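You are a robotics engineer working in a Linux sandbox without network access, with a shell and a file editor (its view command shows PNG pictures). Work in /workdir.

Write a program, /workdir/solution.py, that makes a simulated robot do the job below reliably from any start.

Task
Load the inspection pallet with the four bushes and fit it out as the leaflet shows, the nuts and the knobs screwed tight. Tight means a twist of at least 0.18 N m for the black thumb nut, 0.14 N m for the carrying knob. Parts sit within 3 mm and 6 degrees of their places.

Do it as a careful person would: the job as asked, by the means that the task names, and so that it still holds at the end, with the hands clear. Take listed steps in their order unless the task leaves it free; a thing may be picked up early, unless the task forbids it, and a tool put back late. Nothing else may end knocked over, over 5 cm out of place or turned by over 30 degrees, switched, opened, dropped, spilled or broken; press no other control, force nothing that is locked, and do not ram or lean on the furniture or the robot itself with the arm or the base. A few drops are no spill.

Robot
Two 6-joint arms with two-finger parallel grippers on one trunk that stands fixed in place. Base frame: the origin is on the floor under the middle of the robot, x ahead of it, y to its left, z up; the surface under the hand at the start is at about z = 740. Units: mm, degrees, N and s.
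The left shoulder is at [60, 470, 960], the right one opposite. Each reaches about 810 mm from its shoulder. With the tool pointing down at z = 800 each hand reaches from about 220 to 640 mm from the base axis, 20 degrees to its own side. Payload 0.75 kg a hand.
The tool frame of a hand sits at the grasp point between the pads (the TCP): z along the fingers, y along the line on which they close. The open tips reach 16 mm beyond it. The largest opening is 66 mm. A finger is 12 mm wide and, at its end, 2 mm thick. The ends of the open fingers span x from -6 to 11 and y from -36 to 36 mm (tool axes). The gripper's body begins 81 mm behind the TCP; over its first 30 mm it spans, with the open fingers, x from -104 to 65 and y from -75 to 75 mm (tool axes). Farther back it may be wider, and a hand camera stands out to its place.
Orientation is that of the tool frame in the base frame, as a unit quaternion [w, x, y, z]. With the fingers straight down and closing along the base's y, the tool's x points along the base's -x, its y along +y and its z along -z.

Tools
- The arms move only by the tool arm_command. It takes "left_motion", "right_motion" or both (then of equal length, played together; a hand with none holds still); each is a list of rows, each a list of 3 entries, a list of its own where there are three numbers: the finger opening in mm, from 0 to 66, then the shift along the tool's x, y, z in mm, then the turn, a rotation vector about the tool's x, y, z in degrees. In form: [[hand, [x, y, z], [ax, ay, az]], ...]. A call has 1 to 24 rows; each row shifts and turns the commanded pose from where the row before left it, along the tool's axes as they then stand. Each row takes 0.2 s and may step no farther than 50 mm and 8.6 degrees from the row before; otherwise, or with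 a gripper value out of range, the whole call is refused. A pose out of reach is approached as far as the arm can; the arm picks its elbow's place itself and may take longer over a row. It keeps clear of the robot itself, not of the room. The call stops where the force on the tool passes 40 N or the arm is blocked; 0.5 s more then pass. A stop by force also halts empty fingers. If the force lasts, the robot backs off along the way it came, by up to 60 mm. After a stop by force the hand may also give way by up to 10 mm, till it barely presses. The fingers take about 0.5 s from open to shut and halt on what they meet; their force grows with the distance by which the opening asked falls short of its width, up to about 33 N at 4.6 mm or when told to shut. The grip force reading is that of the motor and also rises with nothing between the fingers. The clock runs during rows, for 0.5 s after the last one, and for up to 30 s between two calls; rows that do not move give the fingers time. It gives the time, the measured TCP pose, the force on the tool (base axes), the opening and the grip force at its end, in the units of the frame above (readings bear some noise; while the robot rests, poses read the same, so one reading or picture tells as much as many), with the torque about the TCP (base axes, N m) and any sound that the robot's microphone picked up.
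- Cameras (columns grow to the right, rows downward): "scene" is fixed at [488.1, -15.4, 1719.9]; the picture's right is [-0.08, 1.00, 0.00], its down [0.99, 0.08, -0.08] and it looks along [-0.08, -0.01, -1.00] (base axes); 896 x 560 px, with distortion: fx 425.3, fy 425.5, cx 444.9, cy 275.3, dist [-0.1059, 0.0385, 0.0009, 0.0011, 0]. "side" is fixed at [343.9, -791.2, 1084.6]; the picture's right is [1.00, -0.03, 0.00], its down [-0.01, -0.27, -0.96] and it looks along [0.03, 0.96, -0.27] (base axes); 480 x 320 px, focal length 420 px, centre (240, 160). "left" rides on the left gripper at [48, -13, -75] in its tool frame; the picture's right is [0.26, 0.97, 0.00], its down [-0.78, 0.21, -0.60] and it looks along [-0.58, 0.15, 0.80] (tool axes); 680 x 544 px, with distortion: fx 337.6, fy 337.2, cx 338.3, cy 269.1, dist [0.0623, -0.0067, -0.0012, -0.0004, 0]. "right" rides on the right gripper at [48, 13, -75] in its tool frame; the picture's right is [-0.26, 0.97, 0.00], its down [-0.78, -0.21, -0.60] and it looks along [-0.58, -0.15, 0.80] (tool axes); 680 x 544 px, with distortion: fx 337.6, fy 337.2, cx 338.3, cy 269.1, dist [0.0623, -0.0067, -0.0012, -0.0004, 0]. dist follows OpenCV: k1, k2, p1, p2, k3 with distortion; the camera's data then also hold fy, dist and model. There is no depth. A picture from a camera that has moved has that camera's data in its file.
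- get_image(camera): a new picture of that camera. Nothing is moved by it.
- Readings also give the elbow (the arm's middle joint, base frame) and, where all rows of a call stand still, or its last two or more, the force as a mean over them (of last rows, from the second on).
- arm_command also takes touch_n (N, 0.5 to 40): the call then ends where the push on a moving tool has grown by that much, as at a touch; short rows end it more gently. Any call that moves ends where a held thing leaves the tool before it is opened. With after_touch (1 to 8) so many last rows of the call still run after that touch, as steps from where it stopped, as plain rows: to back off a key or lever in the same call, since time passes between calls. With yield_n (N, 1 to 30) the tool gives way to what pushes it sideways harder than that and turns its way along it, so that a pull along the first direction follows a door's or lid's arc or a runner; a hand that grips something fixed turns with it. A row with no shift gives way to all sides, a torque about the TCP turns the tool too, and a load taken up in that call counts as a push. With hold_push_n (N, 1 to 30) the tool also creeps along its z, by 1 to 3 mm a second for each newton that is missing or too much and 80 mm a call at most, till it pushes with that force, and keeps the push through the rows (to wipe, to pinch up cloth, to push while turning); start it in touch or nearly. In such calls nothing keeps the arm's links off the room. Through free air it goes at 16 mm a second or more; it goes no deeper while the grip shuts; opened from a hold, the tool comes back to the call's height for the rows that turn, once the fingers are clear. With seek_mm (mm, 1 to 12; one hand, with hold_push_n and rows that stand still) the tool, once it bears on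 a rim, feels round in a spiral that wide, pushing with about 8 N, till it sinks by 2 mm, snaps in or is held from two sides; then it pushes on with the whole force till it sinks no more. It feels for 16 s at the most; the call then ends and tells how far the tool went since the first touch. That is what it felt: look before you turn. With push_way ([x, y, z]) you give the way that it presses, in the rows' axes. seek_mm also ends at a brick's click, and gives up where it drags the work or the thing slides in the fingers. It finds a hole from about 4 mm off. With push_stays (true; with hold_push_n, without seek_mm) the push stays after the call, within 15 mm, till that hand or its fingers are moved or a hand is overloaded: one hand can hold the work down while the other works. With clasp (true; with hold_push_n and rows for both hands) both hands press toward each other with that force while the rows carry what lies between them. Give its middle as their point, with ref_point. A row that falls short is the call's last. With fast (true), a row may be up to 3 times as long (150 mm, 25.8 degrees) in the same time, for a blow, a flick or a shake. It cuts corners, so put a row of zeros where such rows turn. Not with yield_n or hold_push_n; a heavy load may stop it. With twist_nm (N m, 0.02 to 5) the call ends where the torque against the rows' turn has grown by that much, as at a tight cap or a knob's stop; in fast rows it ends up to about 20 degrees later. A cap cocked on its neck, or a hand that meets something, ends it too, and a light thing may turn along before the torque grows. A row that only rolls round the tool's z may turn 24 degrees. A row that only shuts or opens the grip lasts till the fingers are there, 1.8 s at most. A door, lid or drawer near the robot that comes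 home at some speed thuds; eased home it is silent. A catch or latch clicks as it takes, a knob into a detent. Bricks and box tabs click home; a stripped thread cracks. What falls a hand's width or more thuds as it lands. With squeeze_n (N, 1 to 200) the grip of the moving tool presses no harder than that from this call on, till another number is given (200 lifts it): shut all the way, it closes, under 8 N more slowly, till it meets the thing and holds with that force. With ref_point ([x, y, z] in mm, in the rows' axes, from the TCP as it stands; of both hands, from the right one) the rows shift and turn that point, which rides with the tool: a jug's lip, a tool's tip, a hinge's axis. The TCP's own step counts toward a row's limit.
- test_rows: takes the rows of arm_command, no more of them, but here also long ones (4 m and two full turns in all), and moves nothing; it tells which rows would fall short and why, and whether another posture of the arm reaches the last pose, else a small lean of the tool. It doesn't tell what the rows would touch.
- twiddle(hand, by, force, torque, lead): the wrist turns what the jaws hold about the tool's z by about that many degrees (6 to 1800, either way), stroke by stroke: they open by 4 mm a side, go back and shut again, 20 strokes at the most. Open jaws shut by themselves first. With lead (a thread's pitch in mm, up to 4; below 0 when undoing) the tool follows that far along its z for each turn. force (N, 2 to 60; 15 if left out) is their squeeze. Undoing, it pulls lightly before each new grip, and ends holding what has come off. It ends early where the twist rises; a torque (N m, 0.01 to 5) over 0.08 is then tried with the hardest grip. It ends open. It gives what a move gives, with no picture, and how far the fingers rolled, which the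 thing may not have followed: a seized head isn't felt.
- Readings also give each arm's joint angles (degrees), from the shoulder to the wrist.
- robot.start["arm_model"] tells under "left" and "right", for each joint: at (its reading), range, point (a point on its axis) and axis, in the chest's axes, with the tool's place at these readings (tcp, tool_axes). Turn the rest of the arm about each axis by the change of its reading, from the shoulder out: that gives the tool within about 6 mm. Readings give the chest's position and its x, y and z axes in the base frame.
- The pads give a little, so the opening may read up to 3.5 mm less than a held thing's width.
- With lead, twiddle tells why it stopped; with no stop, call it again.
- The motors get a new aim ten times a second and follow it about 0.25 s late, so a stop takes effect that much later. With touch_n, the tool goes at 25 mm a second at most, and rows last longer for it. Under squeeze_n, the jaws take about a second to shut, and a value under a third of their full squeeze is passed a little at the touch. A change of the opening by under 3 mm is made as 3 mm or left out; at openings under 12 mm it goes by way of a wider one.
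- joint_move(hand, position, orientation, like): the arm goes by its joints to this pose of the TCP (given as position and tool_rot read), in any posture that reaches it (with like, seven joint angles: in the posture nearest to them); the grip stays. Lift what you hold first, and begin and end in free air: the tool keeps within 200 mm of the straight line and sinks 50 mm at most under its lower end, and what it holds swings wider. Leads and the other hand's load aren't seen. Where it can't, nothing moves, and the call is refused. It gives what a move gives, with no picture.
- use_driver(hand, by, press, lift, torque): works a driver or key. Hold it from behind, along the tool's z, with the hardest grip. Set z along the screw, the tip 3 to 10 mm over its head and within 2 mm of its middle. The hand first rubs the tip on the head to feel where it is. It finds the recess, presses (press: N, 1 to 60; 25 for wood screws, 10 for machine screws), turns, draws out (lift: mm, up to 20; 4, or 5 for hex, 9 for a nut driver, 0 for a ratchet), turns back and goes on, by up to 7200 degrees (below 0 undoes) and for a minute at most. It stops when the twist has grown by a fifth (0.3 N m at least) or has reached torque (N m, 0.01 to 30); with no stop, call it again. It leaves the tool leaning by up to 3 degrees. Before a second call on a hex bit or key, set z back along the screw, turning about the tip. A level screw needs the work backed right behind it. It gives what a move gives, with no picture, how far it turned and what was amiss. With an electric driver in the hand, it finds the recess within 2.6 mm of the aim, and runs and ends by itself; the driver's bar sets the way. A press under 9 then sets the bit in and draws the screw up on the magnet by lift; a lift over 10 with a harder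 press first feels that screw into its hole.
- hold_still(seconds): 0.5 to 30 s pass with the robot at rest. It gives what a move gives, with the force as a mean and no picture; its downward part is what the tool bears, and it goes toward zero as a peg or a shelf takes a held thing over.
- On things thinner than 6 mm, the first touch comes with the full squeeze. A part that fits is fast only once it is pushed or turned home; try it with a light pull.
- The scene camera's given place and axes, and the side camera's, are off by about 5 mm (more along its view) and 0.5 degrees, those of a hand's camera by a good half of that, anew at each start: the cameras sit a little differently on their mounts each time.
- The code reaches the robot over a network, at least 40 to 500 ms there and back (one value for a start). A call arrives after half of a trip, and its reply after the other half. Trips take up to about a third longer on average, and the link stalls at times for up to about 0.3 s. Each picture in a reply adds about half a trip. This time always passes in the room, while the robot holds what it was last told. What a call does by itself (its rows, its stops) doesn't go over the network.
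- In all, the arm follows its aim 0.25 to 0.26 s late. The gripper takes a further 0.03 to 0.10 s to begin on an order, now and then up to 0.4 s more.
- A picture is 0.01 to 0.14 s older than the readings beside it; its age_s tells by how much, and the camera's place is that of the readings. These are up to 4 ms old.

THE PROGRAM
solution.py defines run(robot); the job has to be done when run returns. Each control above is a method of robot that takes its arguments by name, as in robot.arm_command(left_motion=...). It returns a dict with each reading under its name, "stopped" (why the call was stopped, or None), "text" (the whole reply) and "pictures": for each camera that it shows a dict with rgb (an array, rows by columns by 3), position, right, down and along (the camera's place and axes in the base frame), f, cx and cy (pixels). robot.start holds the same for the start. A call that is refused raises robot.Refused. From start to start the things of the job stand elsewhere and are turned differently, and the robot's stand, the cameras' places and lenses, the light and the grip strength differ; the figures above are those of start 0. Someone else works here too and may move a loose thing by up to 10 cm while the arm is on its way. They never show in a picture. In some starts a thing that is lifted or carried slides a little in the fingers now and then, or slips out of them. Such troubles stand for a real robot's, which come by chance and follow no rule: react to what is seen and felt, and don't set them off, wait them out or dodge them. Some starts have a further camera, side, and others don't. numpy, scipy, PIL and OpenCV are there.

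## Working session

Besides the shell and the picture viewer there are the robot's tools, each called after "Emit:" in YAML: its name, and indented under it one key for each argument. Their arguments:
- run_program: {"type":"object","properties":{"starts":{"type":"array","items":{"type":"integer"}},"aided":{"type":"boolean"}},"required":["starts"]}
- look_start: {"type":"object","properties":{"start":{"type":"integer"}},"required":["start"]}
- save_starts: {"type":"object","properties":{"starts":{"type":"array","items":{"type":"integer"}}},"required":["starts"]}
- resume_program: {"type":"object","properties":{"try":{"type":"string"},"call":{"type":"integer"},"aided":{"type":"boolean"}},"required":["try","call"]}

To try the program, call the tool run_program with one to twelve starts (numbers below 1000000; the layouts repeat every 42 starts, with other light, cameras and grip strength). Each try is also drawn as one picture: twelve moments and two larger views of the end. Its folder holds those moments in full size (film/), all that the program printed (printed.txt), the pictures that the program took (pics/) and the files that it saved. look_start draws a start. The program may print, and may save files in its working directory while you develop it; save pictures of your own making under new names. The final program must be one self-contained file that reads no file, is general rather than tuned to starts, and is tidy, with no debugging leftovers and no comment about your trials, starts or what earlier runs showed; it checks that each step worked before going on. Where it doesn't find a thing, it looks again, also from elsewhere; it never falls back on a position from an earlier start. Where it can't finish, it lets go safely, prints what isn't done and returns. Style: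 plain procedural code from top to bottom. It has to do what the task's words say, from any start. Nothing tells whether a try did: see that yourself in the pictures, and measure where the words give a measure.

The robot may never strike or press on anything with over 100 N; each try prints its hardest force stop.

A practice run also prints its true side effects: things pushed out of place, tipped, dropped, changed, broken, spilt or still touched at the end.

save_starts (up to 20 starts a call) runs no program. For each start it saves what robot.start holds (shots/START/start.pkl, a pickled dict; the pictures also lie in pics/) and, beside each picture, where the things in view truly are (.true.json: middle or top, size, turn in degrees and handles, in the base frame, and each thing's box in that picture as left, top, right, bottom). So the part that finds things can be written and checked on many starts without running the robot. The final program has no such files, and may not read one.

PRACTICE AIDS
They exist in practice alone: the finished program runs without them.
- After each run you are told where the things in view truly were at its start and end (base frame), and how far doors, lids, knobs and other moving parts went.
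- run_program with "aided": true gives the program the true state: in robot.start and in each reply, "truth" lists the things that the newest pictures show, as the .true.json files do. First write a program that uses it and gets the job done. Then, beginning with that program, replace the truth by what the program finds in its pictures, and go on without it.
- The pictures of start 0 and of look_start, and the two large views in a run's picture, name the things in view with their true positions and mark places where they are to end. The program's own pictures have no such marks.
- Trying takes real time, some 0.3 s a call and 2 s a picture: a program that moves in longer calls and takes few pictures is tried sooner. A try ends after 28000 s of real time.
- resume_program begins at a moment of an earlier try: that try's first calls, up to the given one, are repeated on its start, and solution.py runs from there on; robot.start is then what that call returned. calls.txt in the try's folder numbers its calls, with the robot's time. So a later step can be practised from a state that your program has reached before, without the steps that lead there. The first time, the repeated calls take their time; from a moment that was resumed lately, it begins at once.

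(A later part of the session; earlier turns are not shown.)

View /workdir/v/m.png

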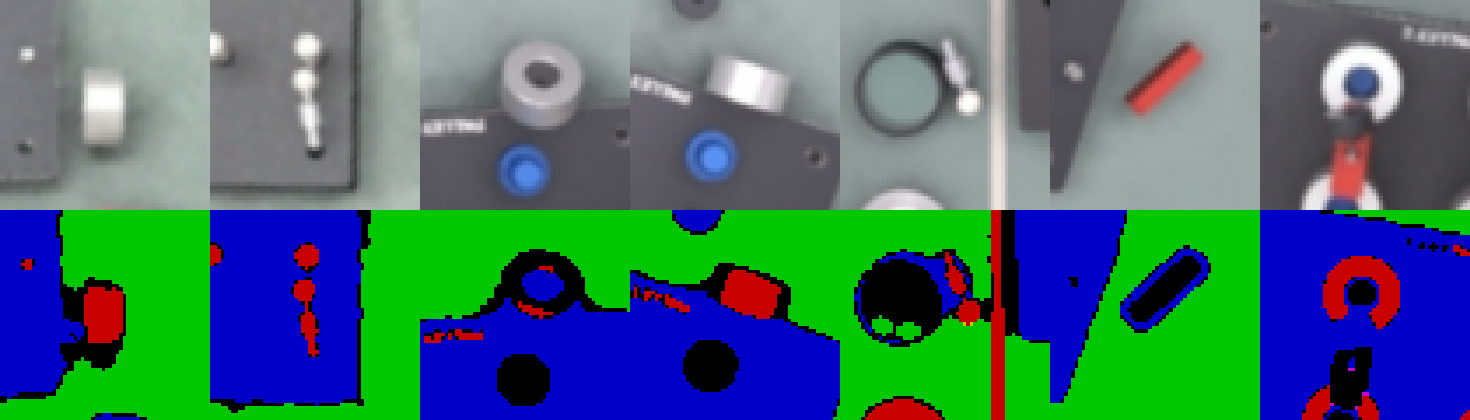

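```bash
cd /workdir; ls; ls src dev; wc -l src/*; cat build.py
```

```text
build.py
dev
pics
runs
shots
solution.py
src
src_021
src_022
src_025
start0
v
dev:
F.py
L.sh
N.sh
P.sh
S.py
a.py
common.py
crop.py
debug.py
done.py
drops.py
e_drop.py
e_nut.py
e_nut2.py
e_nut3.py
e_plant.py
ed.py
fing.py
geo0.py
geo1.py
kin.py
lib0.py
lint.py
mont.py
palviews.pkl
sc0.py
shape.py
strokes.py
t_fing.py
t_fit.py
t_k.py
t_mv.py
t_mv2.py
t_mv3.py
t_pal.py
t_plan.py
t_q.py
t_scene.py
t_survey.py
t_sv2.py
t_why.py
trueturn.py
tw.py
vis0.py
x_torque.py

src:
00_head.py
10_geometry.py
20_edges.py
30_bench.py
40_motion.py
50_tracking.py
60_planning.py
70_handling.py
80_run.py
   81 src/00_head.py
   99 src/10_geometry.py
  252 src/20_edges.py
  137 src/30_bench.py
  189 src/40_motion.py
  254 src/50_tracking.py
  191 src/60_planning.py
  269 src/70_handling.py
   83 src/80_run.py
 1555 total
import glob,sys
src=''.join(open(f).read() for f in sorted(glob.glob('/workdir/src/[0-9]*.py')))
if sys.argv[1:]==['final']:
    src=''.join(l for l in src.splitlines(True) if not l.rstrip().endswith('# DBG'))
else:
    opt=dict(a.split('=') for a in sys.argv[1:])
    src+='\nOPT = %r\n'%opt+open('/workdir/dev/debug.py').read()
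    if 'exp' in opt: src+=open('/workdir/dev/'+opt['exp']).read()
compile(src,'solution.py','exec');open('/workdir/solution.py','w').write(src);print(len(src.splitlines()),'lines')
```

```bash
cd /workdir; cat src/00_head.py src/10_geometry.py src/20_edges.py
```

```text
"""Load the inspection pallet: mandrels, bushes, clamps, nuts, knobs and datum balls."""
from itertools import product

import cv2
import numpy as np
from numpy.linalg import inv, norm
from scipy.optimize import linear_sum_assignment
from scipy.spatial.transform import Rotation

# The robot (mm, degrees).
HANDS = ("left", "right")
SHOULDER = {"left": np.array([60.0, 470.0, 960.0]), "right": np.array([60.0, -470.0, 960.0])}
LINK, ELBOW, WRIST = 300.0, 59.55, 199.7
LEAST_JOINTS = np.array([-175, -100, 20, -175, -100, -175])
# Each joint: how far it trails its command for friction, how far it droops, how quickly it takes up its lead against
# friction, by what part of a row it lags behind the quickest joint, and its stiffness in N m a degree.
FRICTION = np.array([0.2, 0.95, 0.45, 0.28, 0.32, 0.18])
DROOP = np.array([0, 1.2, 0.2, 0, 0.2, 0])
EAGERNESS = np.array([6, 6, 2, 3, 2, 3])
LAG = np.array([0.3, 0, 0.03, 0.06, 0.47, 0.2])
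STIFFNESS = np.radians([43, 265, 227, 78, 37, 10.4])
# In the tool frame: the finger tips, the point between them that is set on a part's axis, and their corner when shut.
TIP_Z, PINCH, CORNER = 15.5, np.array([3.0, 0, 12]), np.array([7.5, 0, 15.5])
# Sections through a finger: z, least x, greatest x, inner and outer y beyond half the opening.
FINGER = np.array([(TIP_Z, -1.9, 8, 0, 2), (-30, -18.3, 17.2, 4.6, 22), (-45, -27, 26, 6, 30), (-66, -22, 22, 8, 40)])

# The pallet, in its own frame: x along it, z = 0 on its top.
TABLE, DECK = 740.0, 761.0
MANDREL_HOLES = [(-42, 36), (42, 36), (-42, -36), (42, -36)]
BALL_HOLES = [(-100, 52), (-100, -52), (100, -52)]
LONG_STUDS = [(-42, 0), (42, 0)]
SHORT_STUDS = [(-100, 0), (100, 0)]
STUDS = [(x, y, 52) for x, y in LONG_STUDS] + [(x, y, 10) for x, y in SHORT_STUDS]
PALLET, RACK = (236, 140), (200, 92)
TRANSIT = 885.0
LEANS = range(0, 64, 4)

# The parts in the leaflet's order. level: height of the seat over the pallet; entry: how far over its seat a part meets
# its hole or stud; foot, top: heights on the part; grips: height, heading on the part, width and how unwelcome it is.
PARTS = {
    "mandrel": {"seats": MANDREL_HOLES, "level": 0, "entry": 12, "foot": -12, "top": 21, "grips": [(5.3, 0, 28, 0)]},
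    "bush": {"seats": MANDREL_HOLES, "level": 8, "entry": 13, "foot": 0, "top": 22, "grips": [(14, 0, 44, 0)]},
    "clamp": {"seats": LONG_STUDS, "level": 30, "entry": 22, "foot": 0, "top": 10,
              "grips": [(5.5, 0, 18, 0), (5.5, 90, 50, 9)]},
    "nut": {"seats": LONG_STUDS, "level": 40, "entry": 12, "foot": 0, "top": 14, "grips": [(8.5, 0, 26, 0)]},
    "knob": {"seats": SHORT_STUDS, "level": 0, "entry": 10, "foot": 0, "top": 40, "grips": [(32, 0, 28, 0)]},
    "ball": {"seats": BALL_HOLES, "level": 0, "entry": 12, "foot": -12, "top": 34,
             "grips": [(7, 0, 14, 0), (22.7, 0, 13, 25)]},
}
# Threaded parts: how far over the seat the thread takes, its pitch, and the twist that makes them tight (N m).
THREADS = {"nut": {"start": 6.0, "pitch": 1.0, "tight": 0.18}, "knob": {"start": 7.5, "pitch": 1.25, "tight": 0.14}}
FIRST_TURN = 40
# The tilts at which a part that has fallen can come to rest.
RESTS = {"mandrel": (51, 90, 117, 180), "bush": (90,), "clamp": (90,), "nut": (90, 180), "knob": (77, 90, 180), "ball": (90,)}

# Colour channels in which an edge is sought, as weights of red, green and blue.
LIGHT = np.array([1, 1, 1]) / 3
BLUE, RED, YELLOW = np.array([-1, 0, 1]), np.array([1, -1, 0]), np.array([0.5, 0.5, -1])

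# Round parts as (radius, height) from their seat upwards.
SPHERE = [(7 * np.sin(a), 27 - 7 * np.cos(a)) for a in np.radians(np.arange(24, 181, 12))]
PROFILE = {
    "mandrel": [(4, -12), (5, -11), (5, -0.01), (14, 0), (14, 8), (9.75, 8.01), (9.75, 17), (7.3, 21.3)],
    "ball": [(3, -12), (4, -11), (4, -0.01), (7, 0), (7, 12), (2.5, 17), (2.5, 20.4)] + SPHERE,
    "bush": [(22, 0), (22, 22)],
    "nut": [(7, 0), (7, 3.99), (12, 4), (13, 5), (13, 13.4), (12.4, 14)],
    "knob": [(8, 0), (8, 24), (14, 26), (14, 37), (11, 40)],
}
BALL_R, BALL_Z = 7.0, 27.0
CHAMFER = 0.6
BORE = {"clamp": 3.75, "bush": 10.2, "nut": 3.35}

# A part from above: colour, least and greatest area, width, height of the middle of what shows.
LOOKS = {
    "mandrel": ("blue", 300, 1200, 29, 10),
    "bush": ("white", 1000, 2400, 44, 21),
    "clamp": ("red", 350, 1500, 20, 8),
    "nut": ("dark", 300, 1000, 26, 10),
    "knob": ("yellow", 350, 1400, 31, 30),
    "ball": ("white", 70, 400, 13, 26),
}


# ---------------------------------------------------------------- geometry

def turn(vector):
    """Rotation matrix of a rotation vector in degrees."""
    return cv2.Rodrigues(np.radians(np.asarray(vector, float)))[0]


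def turn_of(matrix):
    """Rotation vector, in degrees, of a rotation matrix."""
    return Rotation.from_matrix(matrix).as_rotvec(degrees=True)


def frame(position=(0, 0, 0), axes=np.eye(3)):
    pose = np.eye(4)
    pose[:3, :3], pose[:3, 3] = axes, position
    return pose


def upright(x, y, z, yaw=0.0):
    return frame((x, y, z), turn((0, 0, yaw)))


def carry(pose, points):
    return np.asarray(points, float) @ pose[:3, :3].T + pose[:3, 3]


def shifted(pose, by):
    return frame(by) @ pose


def raised(pose, by):
    return shifted(pose, (0, 0, by))


def twist(change, pivot):
    """The motion that turns about the pivot by change[3:] and shifts by change[:3]."""
    axes = turn(change[3:])
    return frame(pivot - axes @ pivot + change[:3], axes)


def twist_of(motion, pivot):
    return np.r_[carry(motion, pivot) - pivot, turn_of(motion[:3, :3])]


def heading(vector):
    return np.degrees(np.arctan2(vector[1], vector[0]))


def wrapped(angle, period=360.0):
    return (angle + period / 2) % period - period / 2


def tilt_of(pose):
    return np.degrees(np.arccos(np.clip(pose[2, 2], -1, 1)))


def fallen(pose):
    return tilt_of(pose) > 20


def tipped(yaw, tilt):
    """Axes that are turned to this heading and then tipped about their own x."""
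    return turn((0, 0, yaw)) @ turn((tilt, 0, 0))


def ring(count):
    angle = (np.arange(count) + 0.5) * 2 * np.pi / count
    return np.stack([np.cos(angle), np.sin(angle), 0 * angle], 1)


def tool_axes(yaw, lean):
    """Fingers down, leaning away from the camera's side towards the heading yaw."""
    return turn((0, 0, yaw)) @ turn((0, 180 - lean, 0))


def wrist_of(hand, pose):
    return pose[:3, 3] - WRIST * pose[:3, 2] - SHOULDER[hand]


def joints_of(hand, pose):
    wrist = wrist_of(hand, pose)
    upper, kink = np.hypot(LINK, ELBOW), np.arctan2(ELBOW, LINK)
    bend = np.arccos(np.clip((wrist @ wrist - upper ** 2 - LINK ** 2) / (2 * upper * LINK), -1, 0.995))
    lift = np.arctan2(norm(wrist[:2]), wrist[2]) - np.arctan2(LINK * np.sin(bend), upper + LINK * np.cos(bend))
    q = np.r_[heading(wrist), np.degrees([lift - kink, bend + kink])]
    m = (turn((0, 0, q[0])) @ turn((0, q[1] + q[2], 0))).T @ pose[:3, :3]
    return np.r_[q, np.degrees([np.arctan2(m[1, 2], m[0, 2]), np.arccos(np.clip(m[2, 2], -1, 1)),
                                np.arctan2(m[2, 1], -m[2, 0])])]


def pose_of(hand, q):
    axes = turn((0, 0, q[0])) @ turn((0, q[1], 0))
    position = SHOULDER[hand] + axes @ (ELBOW, 0, LINK)
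    axes = axes @ turn((0, q[2], 0))
    position = position + axes[:, 2] * LINK
    axes = axes @ turn((0, 0, q[3])) @ turn((0, q[4], 0))
    return frame(position + axes[:, 2] * WRIST, axes @ turn((0, 0, q[5])))


# ---------------------------------------------------------------- fitting shapes to pictures

def view_of(picture, pose=None):
    """A picture with its lens and the camera's pose (columns: right, down, along)."""
    if pose is None:
        pose = frame(picture["position"], np.array([picture[k] for k in ("right", "down", "along")]).T)
    return {"pose": pose, "rgb": cv2.GaussianBlur(picture["rgb"].astype(np.float32), (0, 0), 0.7),
            "focal": np.array([picture["f"], picture.get("fy", picture["f"])]),
            "centre": np.array([picture["cx"], picture["cy"]]), "dist": picture.get("dist", np.zeros(5)),
            "hidden": np.zeros(picture["rgb"].shape[:2], np.uint8)}


def project(view, points):
    local = (np.asarray(points, float) - view["pose"][:3, 3]) @ view["pose"][:3, :3]
    depth = np.maximum(local[..., 2], 0.55 * np.hypot(local[..., 0], local[..., 1]) + 1e-6)
    x, y = local[..., 0] / depth, local[..., 1] / depth
    k1, k2, p1, p2, k3 = view["dist"]
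    r = x * x + y * y
    gain = 1 + r * (k1 + r * (k2 + r * k3))
    bent = np.stack([x * gain + 2 * p1 * x * y + p2 * (r + 2 * x * x),
                     y * gain + 2 * p2 * x * y + p1 * (r + 2 * y * y)], -1)
    return bent * view["focal"] + view["centre"]


def sample(image, pixels, outside=0):
    return cv2.remap(image, pixels.astype(np.float32), None, cv2.INTER_LINEAR,
                     borderMode=cv2.BORDER_CONSTANT, borderValue=outside)


def blot(mask, view, points, margin=2):
    """Mark the outline round the points in the mask."""
    hull = cv2.convexHull(project(view, points).round().astype(np.int32))
    cv2.fillConvexPoly(mask, hull, 255)
    cv2.polylines(mask, [hull], True, 255, 2 * margin)


def edges(points, along, outward, channel, signed=True):
    """Edge samples as rows: point, tangent, outward way, channel that falls outwards, whether it must fall."""
    columns = [np.broadcast_to(np.asarray(c, float), np.shape(points)) for c in (points, along, outward, channel)]
    return np.hstack(columns + [np.full((len(points), 1), float(signed))])


def circle_edges(centre, radius, channel, count=36, signed=True):
    out = ring(count)
    return edges(centre + radius * out, np.cross((0, 0, 1), out), out, channel, signed)


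def line_edges(start, end, outward, channel, count, signed=True):
    way = np.subtract(end, start)
    return edges(start + np.outer((np.arange(count) + 0.5) / count, way), way / norm(way), outward, channel, signed)


def flank_edges(foot, radius, height, eye, channel, count, signed=True):
    """The two flanks of an upright cylinder as the eye sees them."""
    towards = (eye - foot) * (1, 1, 0)
    far = max(norm(towards), radius + 0.1)
    sides = []
    for sign in (1, -1):
        out = turn((0, 0, sign * np.degrees(np.arccos(radius / far)))) @ towards / max(norm(towards), 1e-6)
        start = foot + radius * out
        sides.append(line_edges(start, start + (0, 0, height), out, channel, count, signed))
    return np.vstack(sides)


def moved_edges(pose, model):
    axes = pose[:3, :3].T
    return np.hstack([carry(pose, model[:, :3]), model[:, 3:6] @ axes, model[:, 6:9] @ axes, model[:, 9:]])


def solid(kind, points):
    """Whether points, in the part's frame, lie inside it."""
    if kind == "clamp":
        depth = np.sort((25, 9, 5) - np.abs(points - (0, 0, 5)))
        return (depth[..., 0] > 0.02) & (depth[..., 0] + depth[..., 1] > CHAMFER + 0.02)
    radius, height = np.array(PROFILE[kind]).T
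    return norm(points[..., :2], axis=-1) < np.interp(points[..., 2], height, radius, left=0, right=0) - 0.15


def unblocked(kind, model, eye, outline):
    """The samples that the part itself does not hide; with outline, only those on its silhouette."""
    rays = eye - model[:, :3]
    rays /= norm(rays, axis=1)[:, None]
    steps = np.geomspace(1.0, 40, 16)
    steps = np.r_[steps, -steps] if outline else steps
    return model[~solid(kind, model[:, None, :3] + steps[:, None] * rays[:, None]).any(1)]


def part_edges(kind, eye, lowest=-99):
    """The edges of a part that show from the eye, both in the part's frame."""
    up = np.array([0.0, 0.0, 1.0])
    outline, inner = [], []
    if kind == "clamp":
        for sign, (inset, z) in product((1, -1), ((CHAMFER, 0), (0, CHAMFER), (0, 10 - CHAMFER), (CHAMFER, 10))):
            x, y = sign * (25 - inset), sign * (9 - inset)
            outline.append(line_edges((-22, y, z), (22, y, z), (0, sign, z - 5), RED, 24))
            outline.append(line_edges((x, -6.5, z), (x, 6.5, z), (sign, 0, z - 5), RED, 14))
        inner.append(circle_edges(10 * up, BORE["clamp"], -RED, 28))
    elif kind == "ball":
        towards = eye - BALL_Z * up
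        far = norm(towards)
        facing = Rotation.align_vectors([towards], [up])[0].as_matrix()
        limb = circle_edges(up * BALL_R ** 2 / far, BALL_R * np.sqrt(1 - (BALL_R / far) ** 2), LIGHT, 56, lowest == 0)
        outline.append(moved_edges(frame(BALL_Z * up, facing), limb))
        radius, height = PROFILE[kind][4]
        inner.append(circle_edges(height * up, radius, LIGHT, 44, lowest == 0))
        inner.append(circle_edges(0 * up, radius, LIGHT, 36, signed=False))
        if lowest < 0:
            radius, height = PROFILE[kind][1]
            outline.append(circle_edges(height * up, radius, LIGHT, 28, signed=False))
            if towards[2] < 0.6 * far:
                outline.append(flank_edges(height * up, radius, -height, eye, LIGHT, 12, signed=False))
                outline.append(flank_edges(0 * up, *PROFILE[kind][4], eye, LIGHT, 14, signed=False))
    elif kind == "bush":
        inner.append(circle_edges(21.9 * up, 21.9, LIGHT, 72, signed=False))
        inner.append(circle_edges(22 * up, BORE["bush"], -LIGHT, 40))
        outline.append(circle_edges(0.1 * up, 21.9, LIGHT, 72, signed=False))
    else:
        channel = {"mandrel": BLUE, "knob": YELLOW, "nut": -LIGHT}[kind]
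        profile, signed = [step for step in PROFILE[kind] if step[1] >= max(lowest, 0)], kind != "nut"
        for radius, height in profile:
            outline.append(circle_edges(height * up, radius, channel, int(4 * radius), signed))
        for (radius, low), (next_radius, high) in zip(profile, profile[1:]):
            if radius == next_radius:
                outline.append(flank_edges(low * up, radius, high - low, eye, channel, int(0.7 * (high - low)) + 1, signed))
        if kind == "nut":
            radius, height = profile[-1]
            face = circle_edges(height * up, radius, LIGHT, 60)
            inner += [circle_edges(height * up, BORE["nut"], -LIGHT, 24), face[face[:, 6:9] @ eye > 0.3 * norm(eye[:2])]]
        else:
            inner += [circle_edges(profile[i][1] * up, profile[i][0], LIGHT, 36, signed=False)
                      for i in ((-1, -4) if kind == "mandrel" else (-1, -2))]
    seen = [unblocked(kind, np.vstack(group), eye, group is outline) for group in (outline, inner) if group]
    if outline and kind != "ball":
        rim = seen[0]
        across = np.cross(rim[:, 3:6], eye - rim[:, :3])
        middle = (0, 0, 5) if kind == "clamp" else rim[:, :3] * up
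        rim[:, 6:9] = across * np.sign((across * (rim[:, :3] - middle)).sum(1))[:, None] / norm(across, axis=1)[:, None]
    return np.vstack(seen)


def edge_pixels(view, model, hidden):
    """Where the samples fall in the picture, their outward normals there and whether they can be seen."""
    at = project(view, model[:, :3])
    along = project(view, model[:, :3] + 0.1 * model[:, 3:6]) - at
    normal = along[:, ::-1] * (1, -1) / (norm(along, axis=1)[:, None] + 1e-12)
    normal *= np.sign(((project(view, model[:, :3] + 0.1 * model[:, 6:9]) - at) * normal).sum(1))[:, None]
    inside = ((at > 4) & (at < np.array(hidden.shape[::-1]) - 5)).all(1)
    return at, normal, inside & (sample(hidden, at[None], 255)[0] == 0)


def find_edges(view, model, at, normal, reach, hidden):
    """For each sample, the offset along its normal of the likeliest edge within reach, and its strength."""
    steps = np.arange(-reach - 1.5, reach + 1.6, 0.5)
    line = at[:, None] + steps[:, None] * normal[:, None]
    side = (normal[:, ::-1] * (1, -1))[:, None]
    line = np.clip(line, 1, np.array(hidden.shape[::-1]) - 2)
    colours = sum(sample(view["rgb"], line + k * side) for k in (-1, 0, 1)) / 3
    change = colours[:, :-2] - colours[:, 2:]
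    fall = np.where(model[:, 12:] > 0, (change * model[:, None, 9:12]).sum(-1), np.sqrt((change ** 2).mean(-1)))
    before, here, after = fall[:, :-2], fall[:, 1:-1], fall[:, 2:]
    peak = (here >= before) & (here > after) & (sample(hidden, line[:, 2:-2], 255) == 0)
    merit = peak * np.maximum(here, 0) / (np.abs(here) + 8) * np.exp(-0.5 * (steps[2:-2] / reach) ** 2)
    pick = np.arange(len(at)), merit.argmax(1)
    fine = 0.25 * (before[pick] - after[pick]) / np.minimum(before[pick] - 2 * here[pick] + after[pick], -1e-6)
    return steps[2:-2][pick[1]] + np.clip(fine, -0.5, 0.5), here[pick] * peak[pick]


def fit_edges(view, shape, pose, pivot, spread, hidden, change=np.zeros(6), reaches=(9, 6, 4, 2.5, 2, 2)):
    """Move a shape from its expected pose onto the edges in the picture.

    shape(eye) gives the samples in the shape's frame; spread is the covariance of the twist about the pivot.
    """
    prior = inv(spread)
    result = {"pose": pose, "change": change, "spread": spread, "hits": 0, "share": 0.0, "merit": -1e9}
    for reach in reaches:
        now = twist(change, pivot) @ pose
        model = moved_edges(now, shape(carry(inv(now), view["pose"][:3, 3])))
        if len(model) < 12:
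            return result
        at, normal, seen = edge_pixels(view, model, hidden)
        if seen.sum() < 12:
            return result
        model, at, normal = model[seen], at[seen], normal[seen]
        offset, strength = find_edges(view, model, at, normal, reach, hidden)
        slope = np.stack([((project(view, model[:, :3] + 0.05 * e) - at) * normal).sum(1) / 0.05
                          for e in np.eye(3)], 1)
        slope = np.hstack([slope, np.radians(np.cross(model[:, :3] - pivot - change[:3], slope))])
        trust = np.clip((strength - 1.0) / 4, 0, 1)
        step = np.zeros(6)
        for scale in (1.0, 0.5, 0.3, 0.25):
            miss = offset - slope @ step
            weight = trust / (1 + (miss / (scale * reach)) ** 2) ** 2 / max(0.8, 0.3 * reach) ** 2
            knowledge = (slope.T * weight) @ slope + prior
            step = np.linalg.solve(knowledge, slope.T @ (weight * offset) - prior @ change)
        change = change + step
    hits = (np.abs(offset - slope @ step) < 1.0) & (strength > 2.0)
    return {"pose": twist(change, pivot) @ pose, "change": change, "spread": inv(knowledge),
            "marks": (at + offset[:, None] * normal, hits, at, normal),  # DBG
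            "hits": int(hits.sum()), "share": hits.mean(), "merit": hits.sum() - 0.5 * change @ prior @ change}


def best_fit(view, shape, pose, pivot, spread, hidden, tries, enough, reaches=(9, 6, 4, 2.5, 2, 2)):
    """The best of several fits begun at scattered poses; ends early once enough of the samples lie on edges."""
    begins = np.random.default_rng(0).multivariate_normal(np.zeros(6), spread, tries)
    begins *= np.linspace(0, 1.2, tries)[:, None] ** 0.5
    best = None
    for count, begin in enumerate(begins):
        fit = fit_edges(view, shape, pose, pivot, spread, hidden, begin, reaches)
        if best is None or fit["merit"] > best["merit"]:
            best = fit
        if best["share"] >= enough and count >= tries // 5:
            break
    return best


def finger_edges(opening):
    """The outline of the two fingers, in the tool frame."""
    lines = []
    for side in (1, -1):
        def corner(x, y, z):
            return np.array([x, side * (opening / 2 + y), z])
        lines += [line_edges(corner(-19.8, 5.04, -34.5), corner(-2.84, 0.28, 12.7), (-1, -side, 0), -LIGHT, 24),
                  line_edges(corner(-0.8, 0, TIP_Z), corner(7, 0, TIP_Z), (0, 0, 1), -LIGHT, 10),
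                  line_edges(corner(8.4, 2.75, 13.7), corner(14.4, 15.9, -16.4), (1, side, 0), -LIGHT, 24)]
    return np.vstack(lines)


def finger_points(opening, side):
    """Points all over the edges of one finger, in the tool frame."""
    heights = np.arange(TIP_Z, -66, -3.0)
    back, front, inner, outer = (np.interp(-heights, -FINGER[:, 0], column) for column in FINGER[:, 1:].T)
    return np.vstack([np.stack([x, side * (opening / 2 + y), heights], 1)
                      for x in np.linspace(back, front, 6) for y in (inner, (inner + outer) / 2, outer)])


def part_points(kind, lowest=-99):
    """Points all round a part, in its own frame."""
    if kind == "clamp":
        return np.array([(x, y, z) for x in range(-25, 26, 5) for y in (-9, 0, 9) for z in (0, 10)], float)
    return np.vstack([radius * ring(16) + (0, 0, height) for radius, height in PROFILE[kind] if height >= lowest])


def pallet_edges(_eye):
    """The rim of the pallet's top and of its holes."""
    lines = [circle_edges((x, y, 0), radius, LIGHT, 24)
             for holes, radius in ((MANDREL_HOLES, 6.5), (BALL_HOLES, 5.45)) for x, y in holes]
    for sign in (1, -1):
        lines.append(line_edges((-113, 69.1 * sign, 0), (113, 69.1 * sign, 0), (0, sign, 0), -LIGHT, 70))
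        lines.append(line_edges((117.1 * sign, -65, 0), (117.1 * sign, 65, 0), (sign, 0, 0), -LIGHT, 42))
    return np.vstack(lines)
```

```bash
cd /workdir; cat src/30_bench.py src/40_motion.py
```

```text
# ---------------------------------------------------------------- finding things on the bench

CELL, PLAN_Z = 2.0, 755.0
GRID = np.stack(np.meshgrid(np.arange(160, 960, CELL), np.arange(-800, 600, CELL), [PLAN_Z], indexing="ij"), -1)[:, :, 0]


def cells_of(points):
    """Column and row of points in the plan of the bench."""
    return (np.asarray(points, float)[..., 1::-1] - GRID[0, 0, 1::-1]) / CELL


def disc(radius):
    return cv2.getStructuringElement(cv2.MORPH_ELLIPSE, (2 * int(round(radius / CELL)) + 1,) * 2)


def morph(mask, operation, radius):
    return cv2.morphologyEx(mask.astype(np.uint8), operation, disc(radius)) > 0


def at_height(view, cell, height):
    """The point at this height that the plan shows in the cell."""
    eye = view["pose"][:3, 3]
    point = GRID[0, 0] + (CELL * cell[1], CELL * cell[0], 0)
    return eye + (point - eye) * (height - eye[2]) / (PLAN_Z - eye[2])


def colour_plan(view):
    """The bench from above, sorted into masks by colour; colours are judged against the green bench top."""
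    pixels = project(view, GRID)
    seen = morph(sample(view["hidden"], pixels, 255) == 0, cv2.MORPH_ERODE, 4)
    level = np.log(sample(view["rgb"], pixels) + 8)
    tint = cv2.blur(level @ (-0.5, 1, -0.5), (3, 3))
    tint -= np.percentile(cv2.medianBlur(tint.astype(np.float32), 5)[seen], 88)
    bench = morph(seen & (np.abs(tint) < 0.02), cv2.MORPH_OPEN, 8)
    for _ in range(2):
        sums = cv2.resize(np.dstack([level, np.ones_like(tint)]) * bench[..., None], None, fx=0.25, fy=0.25,
                          interpolation=cv2.INTER_AREA)
        sums = cv2.GaussianBlur(sums, (0, 0), 5) + 0.05 * cv2.GaussianBlur(sums, (0, 0), 15) + 1e-3 * sums.mean((0, 1))
        excess = level - cv2.resize(sums[..., :3] / (sums[..., 3:] + 1e-12), tint.shape[::-1])
        bench = morph(seen & (np.abs(tint) < 0.025) & (np.abs(excess[..., 1] + 0.1) < 0.3), cv2.MORPH_OPEN, 4)
    red = seen & (excess @ RED > 0.5)
    blue = seen & (excess @ BLUE > 0.35)
    yellow = seen & (excess @ YELLOW > 0.3) & (tint > 0.03)
    plain = seen & ~red & ~blue & ~yellow
    return {"bench": bench, "seen": seen, "shade": excess.mean(2) * seen, "red": red, "blue": blue, "yellow": yellow,
            "white": plain & (excess[..., 0] > 0.2), "dark": plain & (tint + 0.04 * excess[..., 1] < -0.05) & (excess[..., 1] < 0)}


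def outline_mask(contour):
    return cv2.fillPoly(np.zeros(GRID.shape[:2], np.uint8), [np.round(contour).astype(np.int32)], 1) > 0


def contours_of(mask):
    return cv2.findContours(mask.astype(np.uint8), cv2.RETR_EXTERNAL, cv2.CHAIN_APPROX_NONE)[0]


def slab_mask(pose, size, margin=0.0):
    return outline_mask(cells_of(carry(pose, (np.r_[size, 0] / 2 + margin) * np.sign(ring(4)))))


def bench_top(plan):
    """The bench with all that stands on it."""
    wide = [c for c in contours_of(morph(plan["bench"], cv2.MORPH_CLOSE, 14)) if cv2.contourArea(c) * CELL ** 2 > 30000]
    return outline_mask(cv2.convexHull(np.vstack(wide))) if wide else plan["bench"]


def find_slab(view, plan, size, matter):
    """The pose of a plate of this size that has bench top round it, and how well it matches (up to 1)."""
    inside = cv2.blur(matter.astype(np.float32) - plan["bench"], (3, 3))
    outside = cv2.blur(plan["bench"].astype(np.float32), (3, 3))
    box = (np.array(size) / CELL).astype(int) | 1
    best = (-1.0, None)
    for angle in np.arange(-90, 90, 1.5):
        warp = cv2.getRotationMatrix2D(np.array(inside.shape[::-1]) / 2, angle, 1) + [(0, 0, 0), (0, 0, 150)]
        within, around = (cv2.warpAffine(image, warp, (700, 700)) for image in (inside, outside))
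        band = (cv2.boxFilter(around, -1, box + 10, normalize=False)
                - cv2.boxFilter(around, -1, box, normalize=False)) / ((box + 10).prod() - box.prod())
        _, score, _, cell = cv2.minMaxLoc(0.65 * cv2.blur(within, box) + 0.35 * band)
        if score > best[0]:
            middle = at_height(view, cv2.invertAffineTransform(warp) @ (*cell, 1), (TABLE + DECK) / 2)
            best = score, upright(middle[0], middle[1], DECK, -90 - angle)
    return best[1], best[0]


def find_boards(matter):
    """The outlines of large things, such as the leaflet."""
    return [cv2.convexHull(c)[:, 0] for c in contours_of(morph(morph(matter, cv2.MORPH_CLOSE, 2), cv2.MORPH_OPEN, 34))
            if cv2.contourArea(c) * CELL ** 2 > 9000]


def foot_of(view, outline):
    """The side of an outline that faces the robot: a pose at its middle, x pointing inwards, and its width."""
    corners = np.array([at_height(view, c, TABLE) for c in cv2.approxPolyDP(outline, 2, True)[:, 0]])
    best = (-np.inf,)
    for one, other in zip(corners, np.roll(corners, 1, 0)):
        inwards = np.cross((0, 0, 1), other - one)
        inwards *= np.sign(inwards @ (corners.mean(0) - one))
        if inwards[0] > best[0]:
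            best = inwards[0], upright(*(one + other) / 2, heading(inwards)), norm(inwards) + 60
    return best[1:]


def find_parts(view, plan, barred, on_slab, on_rack):
    """Blobs that have the colour and about the size of a part, each with its kind, its pose and a measure of doubt."""
    found = []
    for kind, (colour, least, most, width, height) in LOOKS.items():
        mask = plan[colour] & ~barred & ~(on_slab & (colour == "dark"))
        if colour in ("white", "dark"):
            filled = cv2.drawContours(np.zeros(mask.shape, np.uint8),
                                      [c for c in contours_of(mask) if len(c) < 200], -1, 1, -1) > 0
            mask = morph(mask | filled, cv2.MORPH_OPEN, 8 if kind == "bush" else 4)
        for contour in contours_of(mask):
            moments = cv2.moments(contour)
            area = (moments["m00"] + len(contour) / 2) * CELL ** 2
            sides = (np.sort(cv2.minAreaRect(contour)[1]) + 1) * CELL
            if not (0.6 * least < area < 1.3 * most and 0.4 * width < sides[0] < width + 9 and sides[1] < 70):
                continue
            cell = np.array([moments["m10"], moments["m01"]]) / moments["m00"]
            yaw = 90 - np.degrees(0.5 * np.arctan2(2 * moments["mu11"], moments["mu20"] - moments["mu02"]))

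            def around(image, radius):
                return sample(image.astype(np.float32), (cell + ring(24)[:, :2] * radius / CELL)[None])[0]

            doubt = min(abs(sides[0] - width) / 8 + (not least < area < most), 1.2)
            doubt += 1 - around(plan["bench"] | on_slab, sides[1] / 2 + 9).mean()
            if kind == "bush" and sides[0] > 0.75 * width:
                doubt += 2 * np.clip(0.3 - around(plan["shade"], 16).min() + around(plan["shade"], 5).max(), 0, 1)
            if kind == "ball" and not around(on_rack, 0).any():
                doubt += 1.2
            if kind == "nut" and around(plan["bench"], 22).mean() < 0.4:
                continue
            ground = DECK - 0.5 if around(on_slab, 0).any() else TABLE
            x, y, _ = at_height(view, cell, ground + height)
            found.append({"kind": kind, "pose": upright(x, y, ground, yaw), "doubt": doubt, "cell": cell})
    return found


# ---------------------------------------------------------------- moving the arms

class Trouble(Exception):
    """A step did not work."""


def reading(arm, name):
    return np.array(arm["reply"][arm["name"] + "_" + name], float)


def read_pose(arm):
    return frame(reading(arm, "position"), Rotation.from_quat(np.roll(reading(arm, "tool_rot"), -1)).as_matrix())


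def take_reply(arm, reply):
    """Keep the readings; the joint angles are refined by the finer reading of the tool's position."""
    arm["reply"] = reply
    joints = np.delete(reading(arm, "joint angles"), 2)
    if arm["name"] == "left":
        joints *= (-1, 1, 1, -1, 1, -1)
    position = pose_of(arm["name"], joints)[:3, 3]
    slopes = np.stack([(pose_of(arm["name"], joints + 0.01 * e)[:3, 3] - position) / 0.01 for e in np.eye(6)], 1)
    arm["joints"] = joints + np.linalg.pinv(slopes) @ (reading(arm, "position") - position)


def true_pose(arm, joints=None):
    """Where the tool is, once the errors that the pictures have shown are added to the readings."""
    joints = arm["joints"] if joints is None else joints
    return shifted(pose_of(arm["name"], joints + arm["errors"][:6]), arm["errors"][6:])


def joints_for(arm, pose):
    return joints_of(arm["name"], shifted(pose, -arm["errors"][6:])) - arm["errors"][:6]


def joint_slopes(arm, joints, pivot):
    """The tool's twist about the pivot for a degree of each joint."""
    back = inv(true_pose(arm, joints))
    return np.stack([twist_of(true_pose(arm, joints + 0.01 * e) @ back, pivot) / 0.01 for e in np.eye(6)], 1)


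def working_point(arm):
    """The foot of the held part, or else the point between the finger tips."""
    return carry(true_pose(arm), arm["point"])


def miss_of(arm, goal):
    return carry(goal, arm["point"]) - working_point(arm)


def lose_aim(arm):
    """At the start and after a stop, the commanded pose is known only roughly."""
    arm["aim"], arm["astray"] = pose_of(arm["name"], arm["joints"] - arm["droop"]), True


def play(arm, aims, **limit):
    """Command the arm through these joint angles. Tells whether a limit on the twist ended the move."""
    rows, poses = [], [arm["aim"]]
    for joints in aims:
        begin = poses[-1]
        whole = twist_of(inv(begin) @ pose_of(arm["name"], joints), np.zeros(3))
        count = int(max(norm(whole[:3]) / 45, norm(whole[3:]) / 8.4)) + 1
        for k in range(count):
            poses.append(begin @ twist(whole * (k + 1) / count, np.zeros(3)))
            step = twist_of(inv(poses[-2]) @ poses[-1], np.zeros(3)).round(5)
            rows.append([float(arm["opening"]), step[:3].tolist(), step[3:].tolist()])
    for first in range(0, len(rows), 24):
        take_reply(arm, arm["robot"].arm_command(**{arm["name"] + "_motion": rows[first:first + 24]}, **limit))
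        arm["aim"], stopped = poses[min(first + 24, len(rows))], arm["reply"]["stopped"]
        if stopped or "out of reach" in arm["reply"]["text"]:
            lose_aim(arm)
        if stopped and "torque grew" in stopped:
            return True
        if stopped:
            raise Trouble(stopped.split(";")[0])
    return False


def renew_aim(arm):
    """In free air, set the commanded pose anew."""
    try:
        take_reply(arm, arm["robot"].joint_move(
            hand=arm["name"], position=arm["aim"][:3, 3].tolist(), like=reading(arm, "joint angles").tolist(),
            orientation=np.roll(Rotation.from_matrix(arm["aim"][:3, :3]).as_quat(), 1).tolist()))
        arm["astray"] = False
    except arm["robot"].Refused:
        pass


def set_grip(arm, opening):
    arm["opening"] = float(min(opening, 66))
    play(arm, [joints_of(arm["name"], arm["aim"])] * 2)


def line_to(arm, goal, step):
    """Joint angles along the straight way to the goal."""
    begin = true_pose(arm)
    whole = twist_of(goal @ inv(begin), begin[:3, 3])
    count = int(max(norm(whole[:3]), 4 * norm(whole[3:])) / step) + 1
    return [joints_for(arm, twist(whole * (k + 1) / count, begin[:3, 3]) @ begin) for k in range(count)]


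def aims_for(arm, path):
    """The commands that take the arm through these joint angles, each joint led against its friction and its lag."""
    steps = np.diff(np.vstack([arm["joints"], path, path[-1]]), axis=0)
    lead, aims = np.zeros(6), []
    for joints, step, next_step in zip(path, steps, steps[1:]):
        lead = np.clip(lead + EAGERNESS * step, -arm["friction"], arm["friction"])
        aims.append(joints + lead + LAG * next_step - arm["droop"])
    return aims


def follow(arm, path, learn=True, push=0.0):
    """Go through the joint angles and take the lead off at the end.

    In free air, where the arm ends shows its droop and friction; in touch, it can be made to push down (N).
    """
    path = np.maximum(path, LEAST_JOINTS)
    aims, rest = aims_for(arm, path), path[-1] - arm["droop"]
    levers = np.degrees(joint_slopes(arm, arm["joints"], working_point(arm))[2]) / 1000
    play(arm, np.array(aims + [aims[-1], rest]) - push * levers / STIFFNESS)
    if learn and reading(arm, "ft_force")[2] < 2.5:
        excess = np.clip(arm["joints"] - path[-1], -0.8, 0.8)
        arm["droop"] = np.clip(arm["droop"] + 0.22 * excess, DROOP - 1.2, DROOP + 1.2)
        arm["friction"] = np.clip(arm["friction"] - 0.1 * excess * (aims[-1] - rest) / arm["friction"],
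                                  0.4 * FRICTION, FRICTION + 0.6)


def steer(arm, goal, step=5.0):
    """Go straight to the goal through free air."""
    follow(arm, line_to(arm, goal, step))


def fine_joints(arm, shift):
    """Joint angles that shift the working point a little without the shoulder, which sticks too hard for that."""
    slopes = joint_slopes(arm, arm["joints"], working_point(arm)) * (1, 0, 1, 1, 1, 1)
    slopes[3:] *= 0.2
    return arm["joints"] + np.linalg.pinv(slopes)[:, :3] @ shift


def settle(arm, goal, across, height=2.0):
    """Shift the working point through free air until it is this close to where the goal puts it."""
    for _ in range(8):
        miss = miss_of(arm, goal)
        if norm(miss[:2]) < across and abs(miss[2]) < height:
            break
        if norm(miss) > 9:
            steer(arm, goal)
        else:
            follow(arm, [fine_joints(arm, miss)])
        across, height = 1.1 * across, 1.1 * height


def rise(arm, height):
    """Lift the tool to this height, drawing it in where the arm would be stretched straight."""
    pose = true_pose(arm)
    if pose[2, 3] < height - 8:
        steer(arm, raised(pose, height - pose[2, 3]), 15)


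def travel(arm, goal, height=TRANSIT, learn=True):
    """Up, across and down to the goal. The wrist goes straight and its joints turn evenly."""
    rise(arm, height)
    if arm["astray"]:
        renew_aim(arm)
    name, begin = arm["name"], arm["joints"]
    end = np.maximum(joints_for(arm, raised(goal, max(height - goal[2, 3], 0))), LEAST_JOINTS)
    ends = [pose_of(name, begin), pose_of(name, end)]
    count = int(max(norm(ends[1][:3, 3] - ends[0][:3, 3]) / 25, norm(end - begin) / 7)) + 2
    path = []
    for share in np.sin(np.linspace(0, np.pi / 2, count + 1)[1:]) ** 2:
        wrist = (1 - share) * wrist_of(name, ends[0]) + share * wrist_of(name, ends[1])
        joints = begin + share * (end - begin)
        for _ in range(3):
            joints[:3] = joints_of(name, frame(SHOULDER[name] + wrist + (0, 0, WRIST)))[:3]
            wrist[2] += (1 - share) * ends[0][2, 3] + share * ends[1][2, 3] - pose_of(name, joints)[2, 3]
        path.append(joints)
    path += [joints_for(arm, raised(goal, above))
             for above in np.arange(0, max(height - goal[2, 3], 0) ** 0.67, 2.5)[::-1] ** 1.5]
    follow(arm, path, learn)


def park(arm):
    side = np.sign(SHOULDER[arm["name"]][1])
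    goal = frame(SHOULDER[arm["name"]] + (200, 180 * side, 10), tool_axes(42 * side, 0))
    if norm(goal[:3, 3] - true_pose(arm)[:3, 3]) > 40:
        travel(arm, goal, TRANSIT + 20, False)
```

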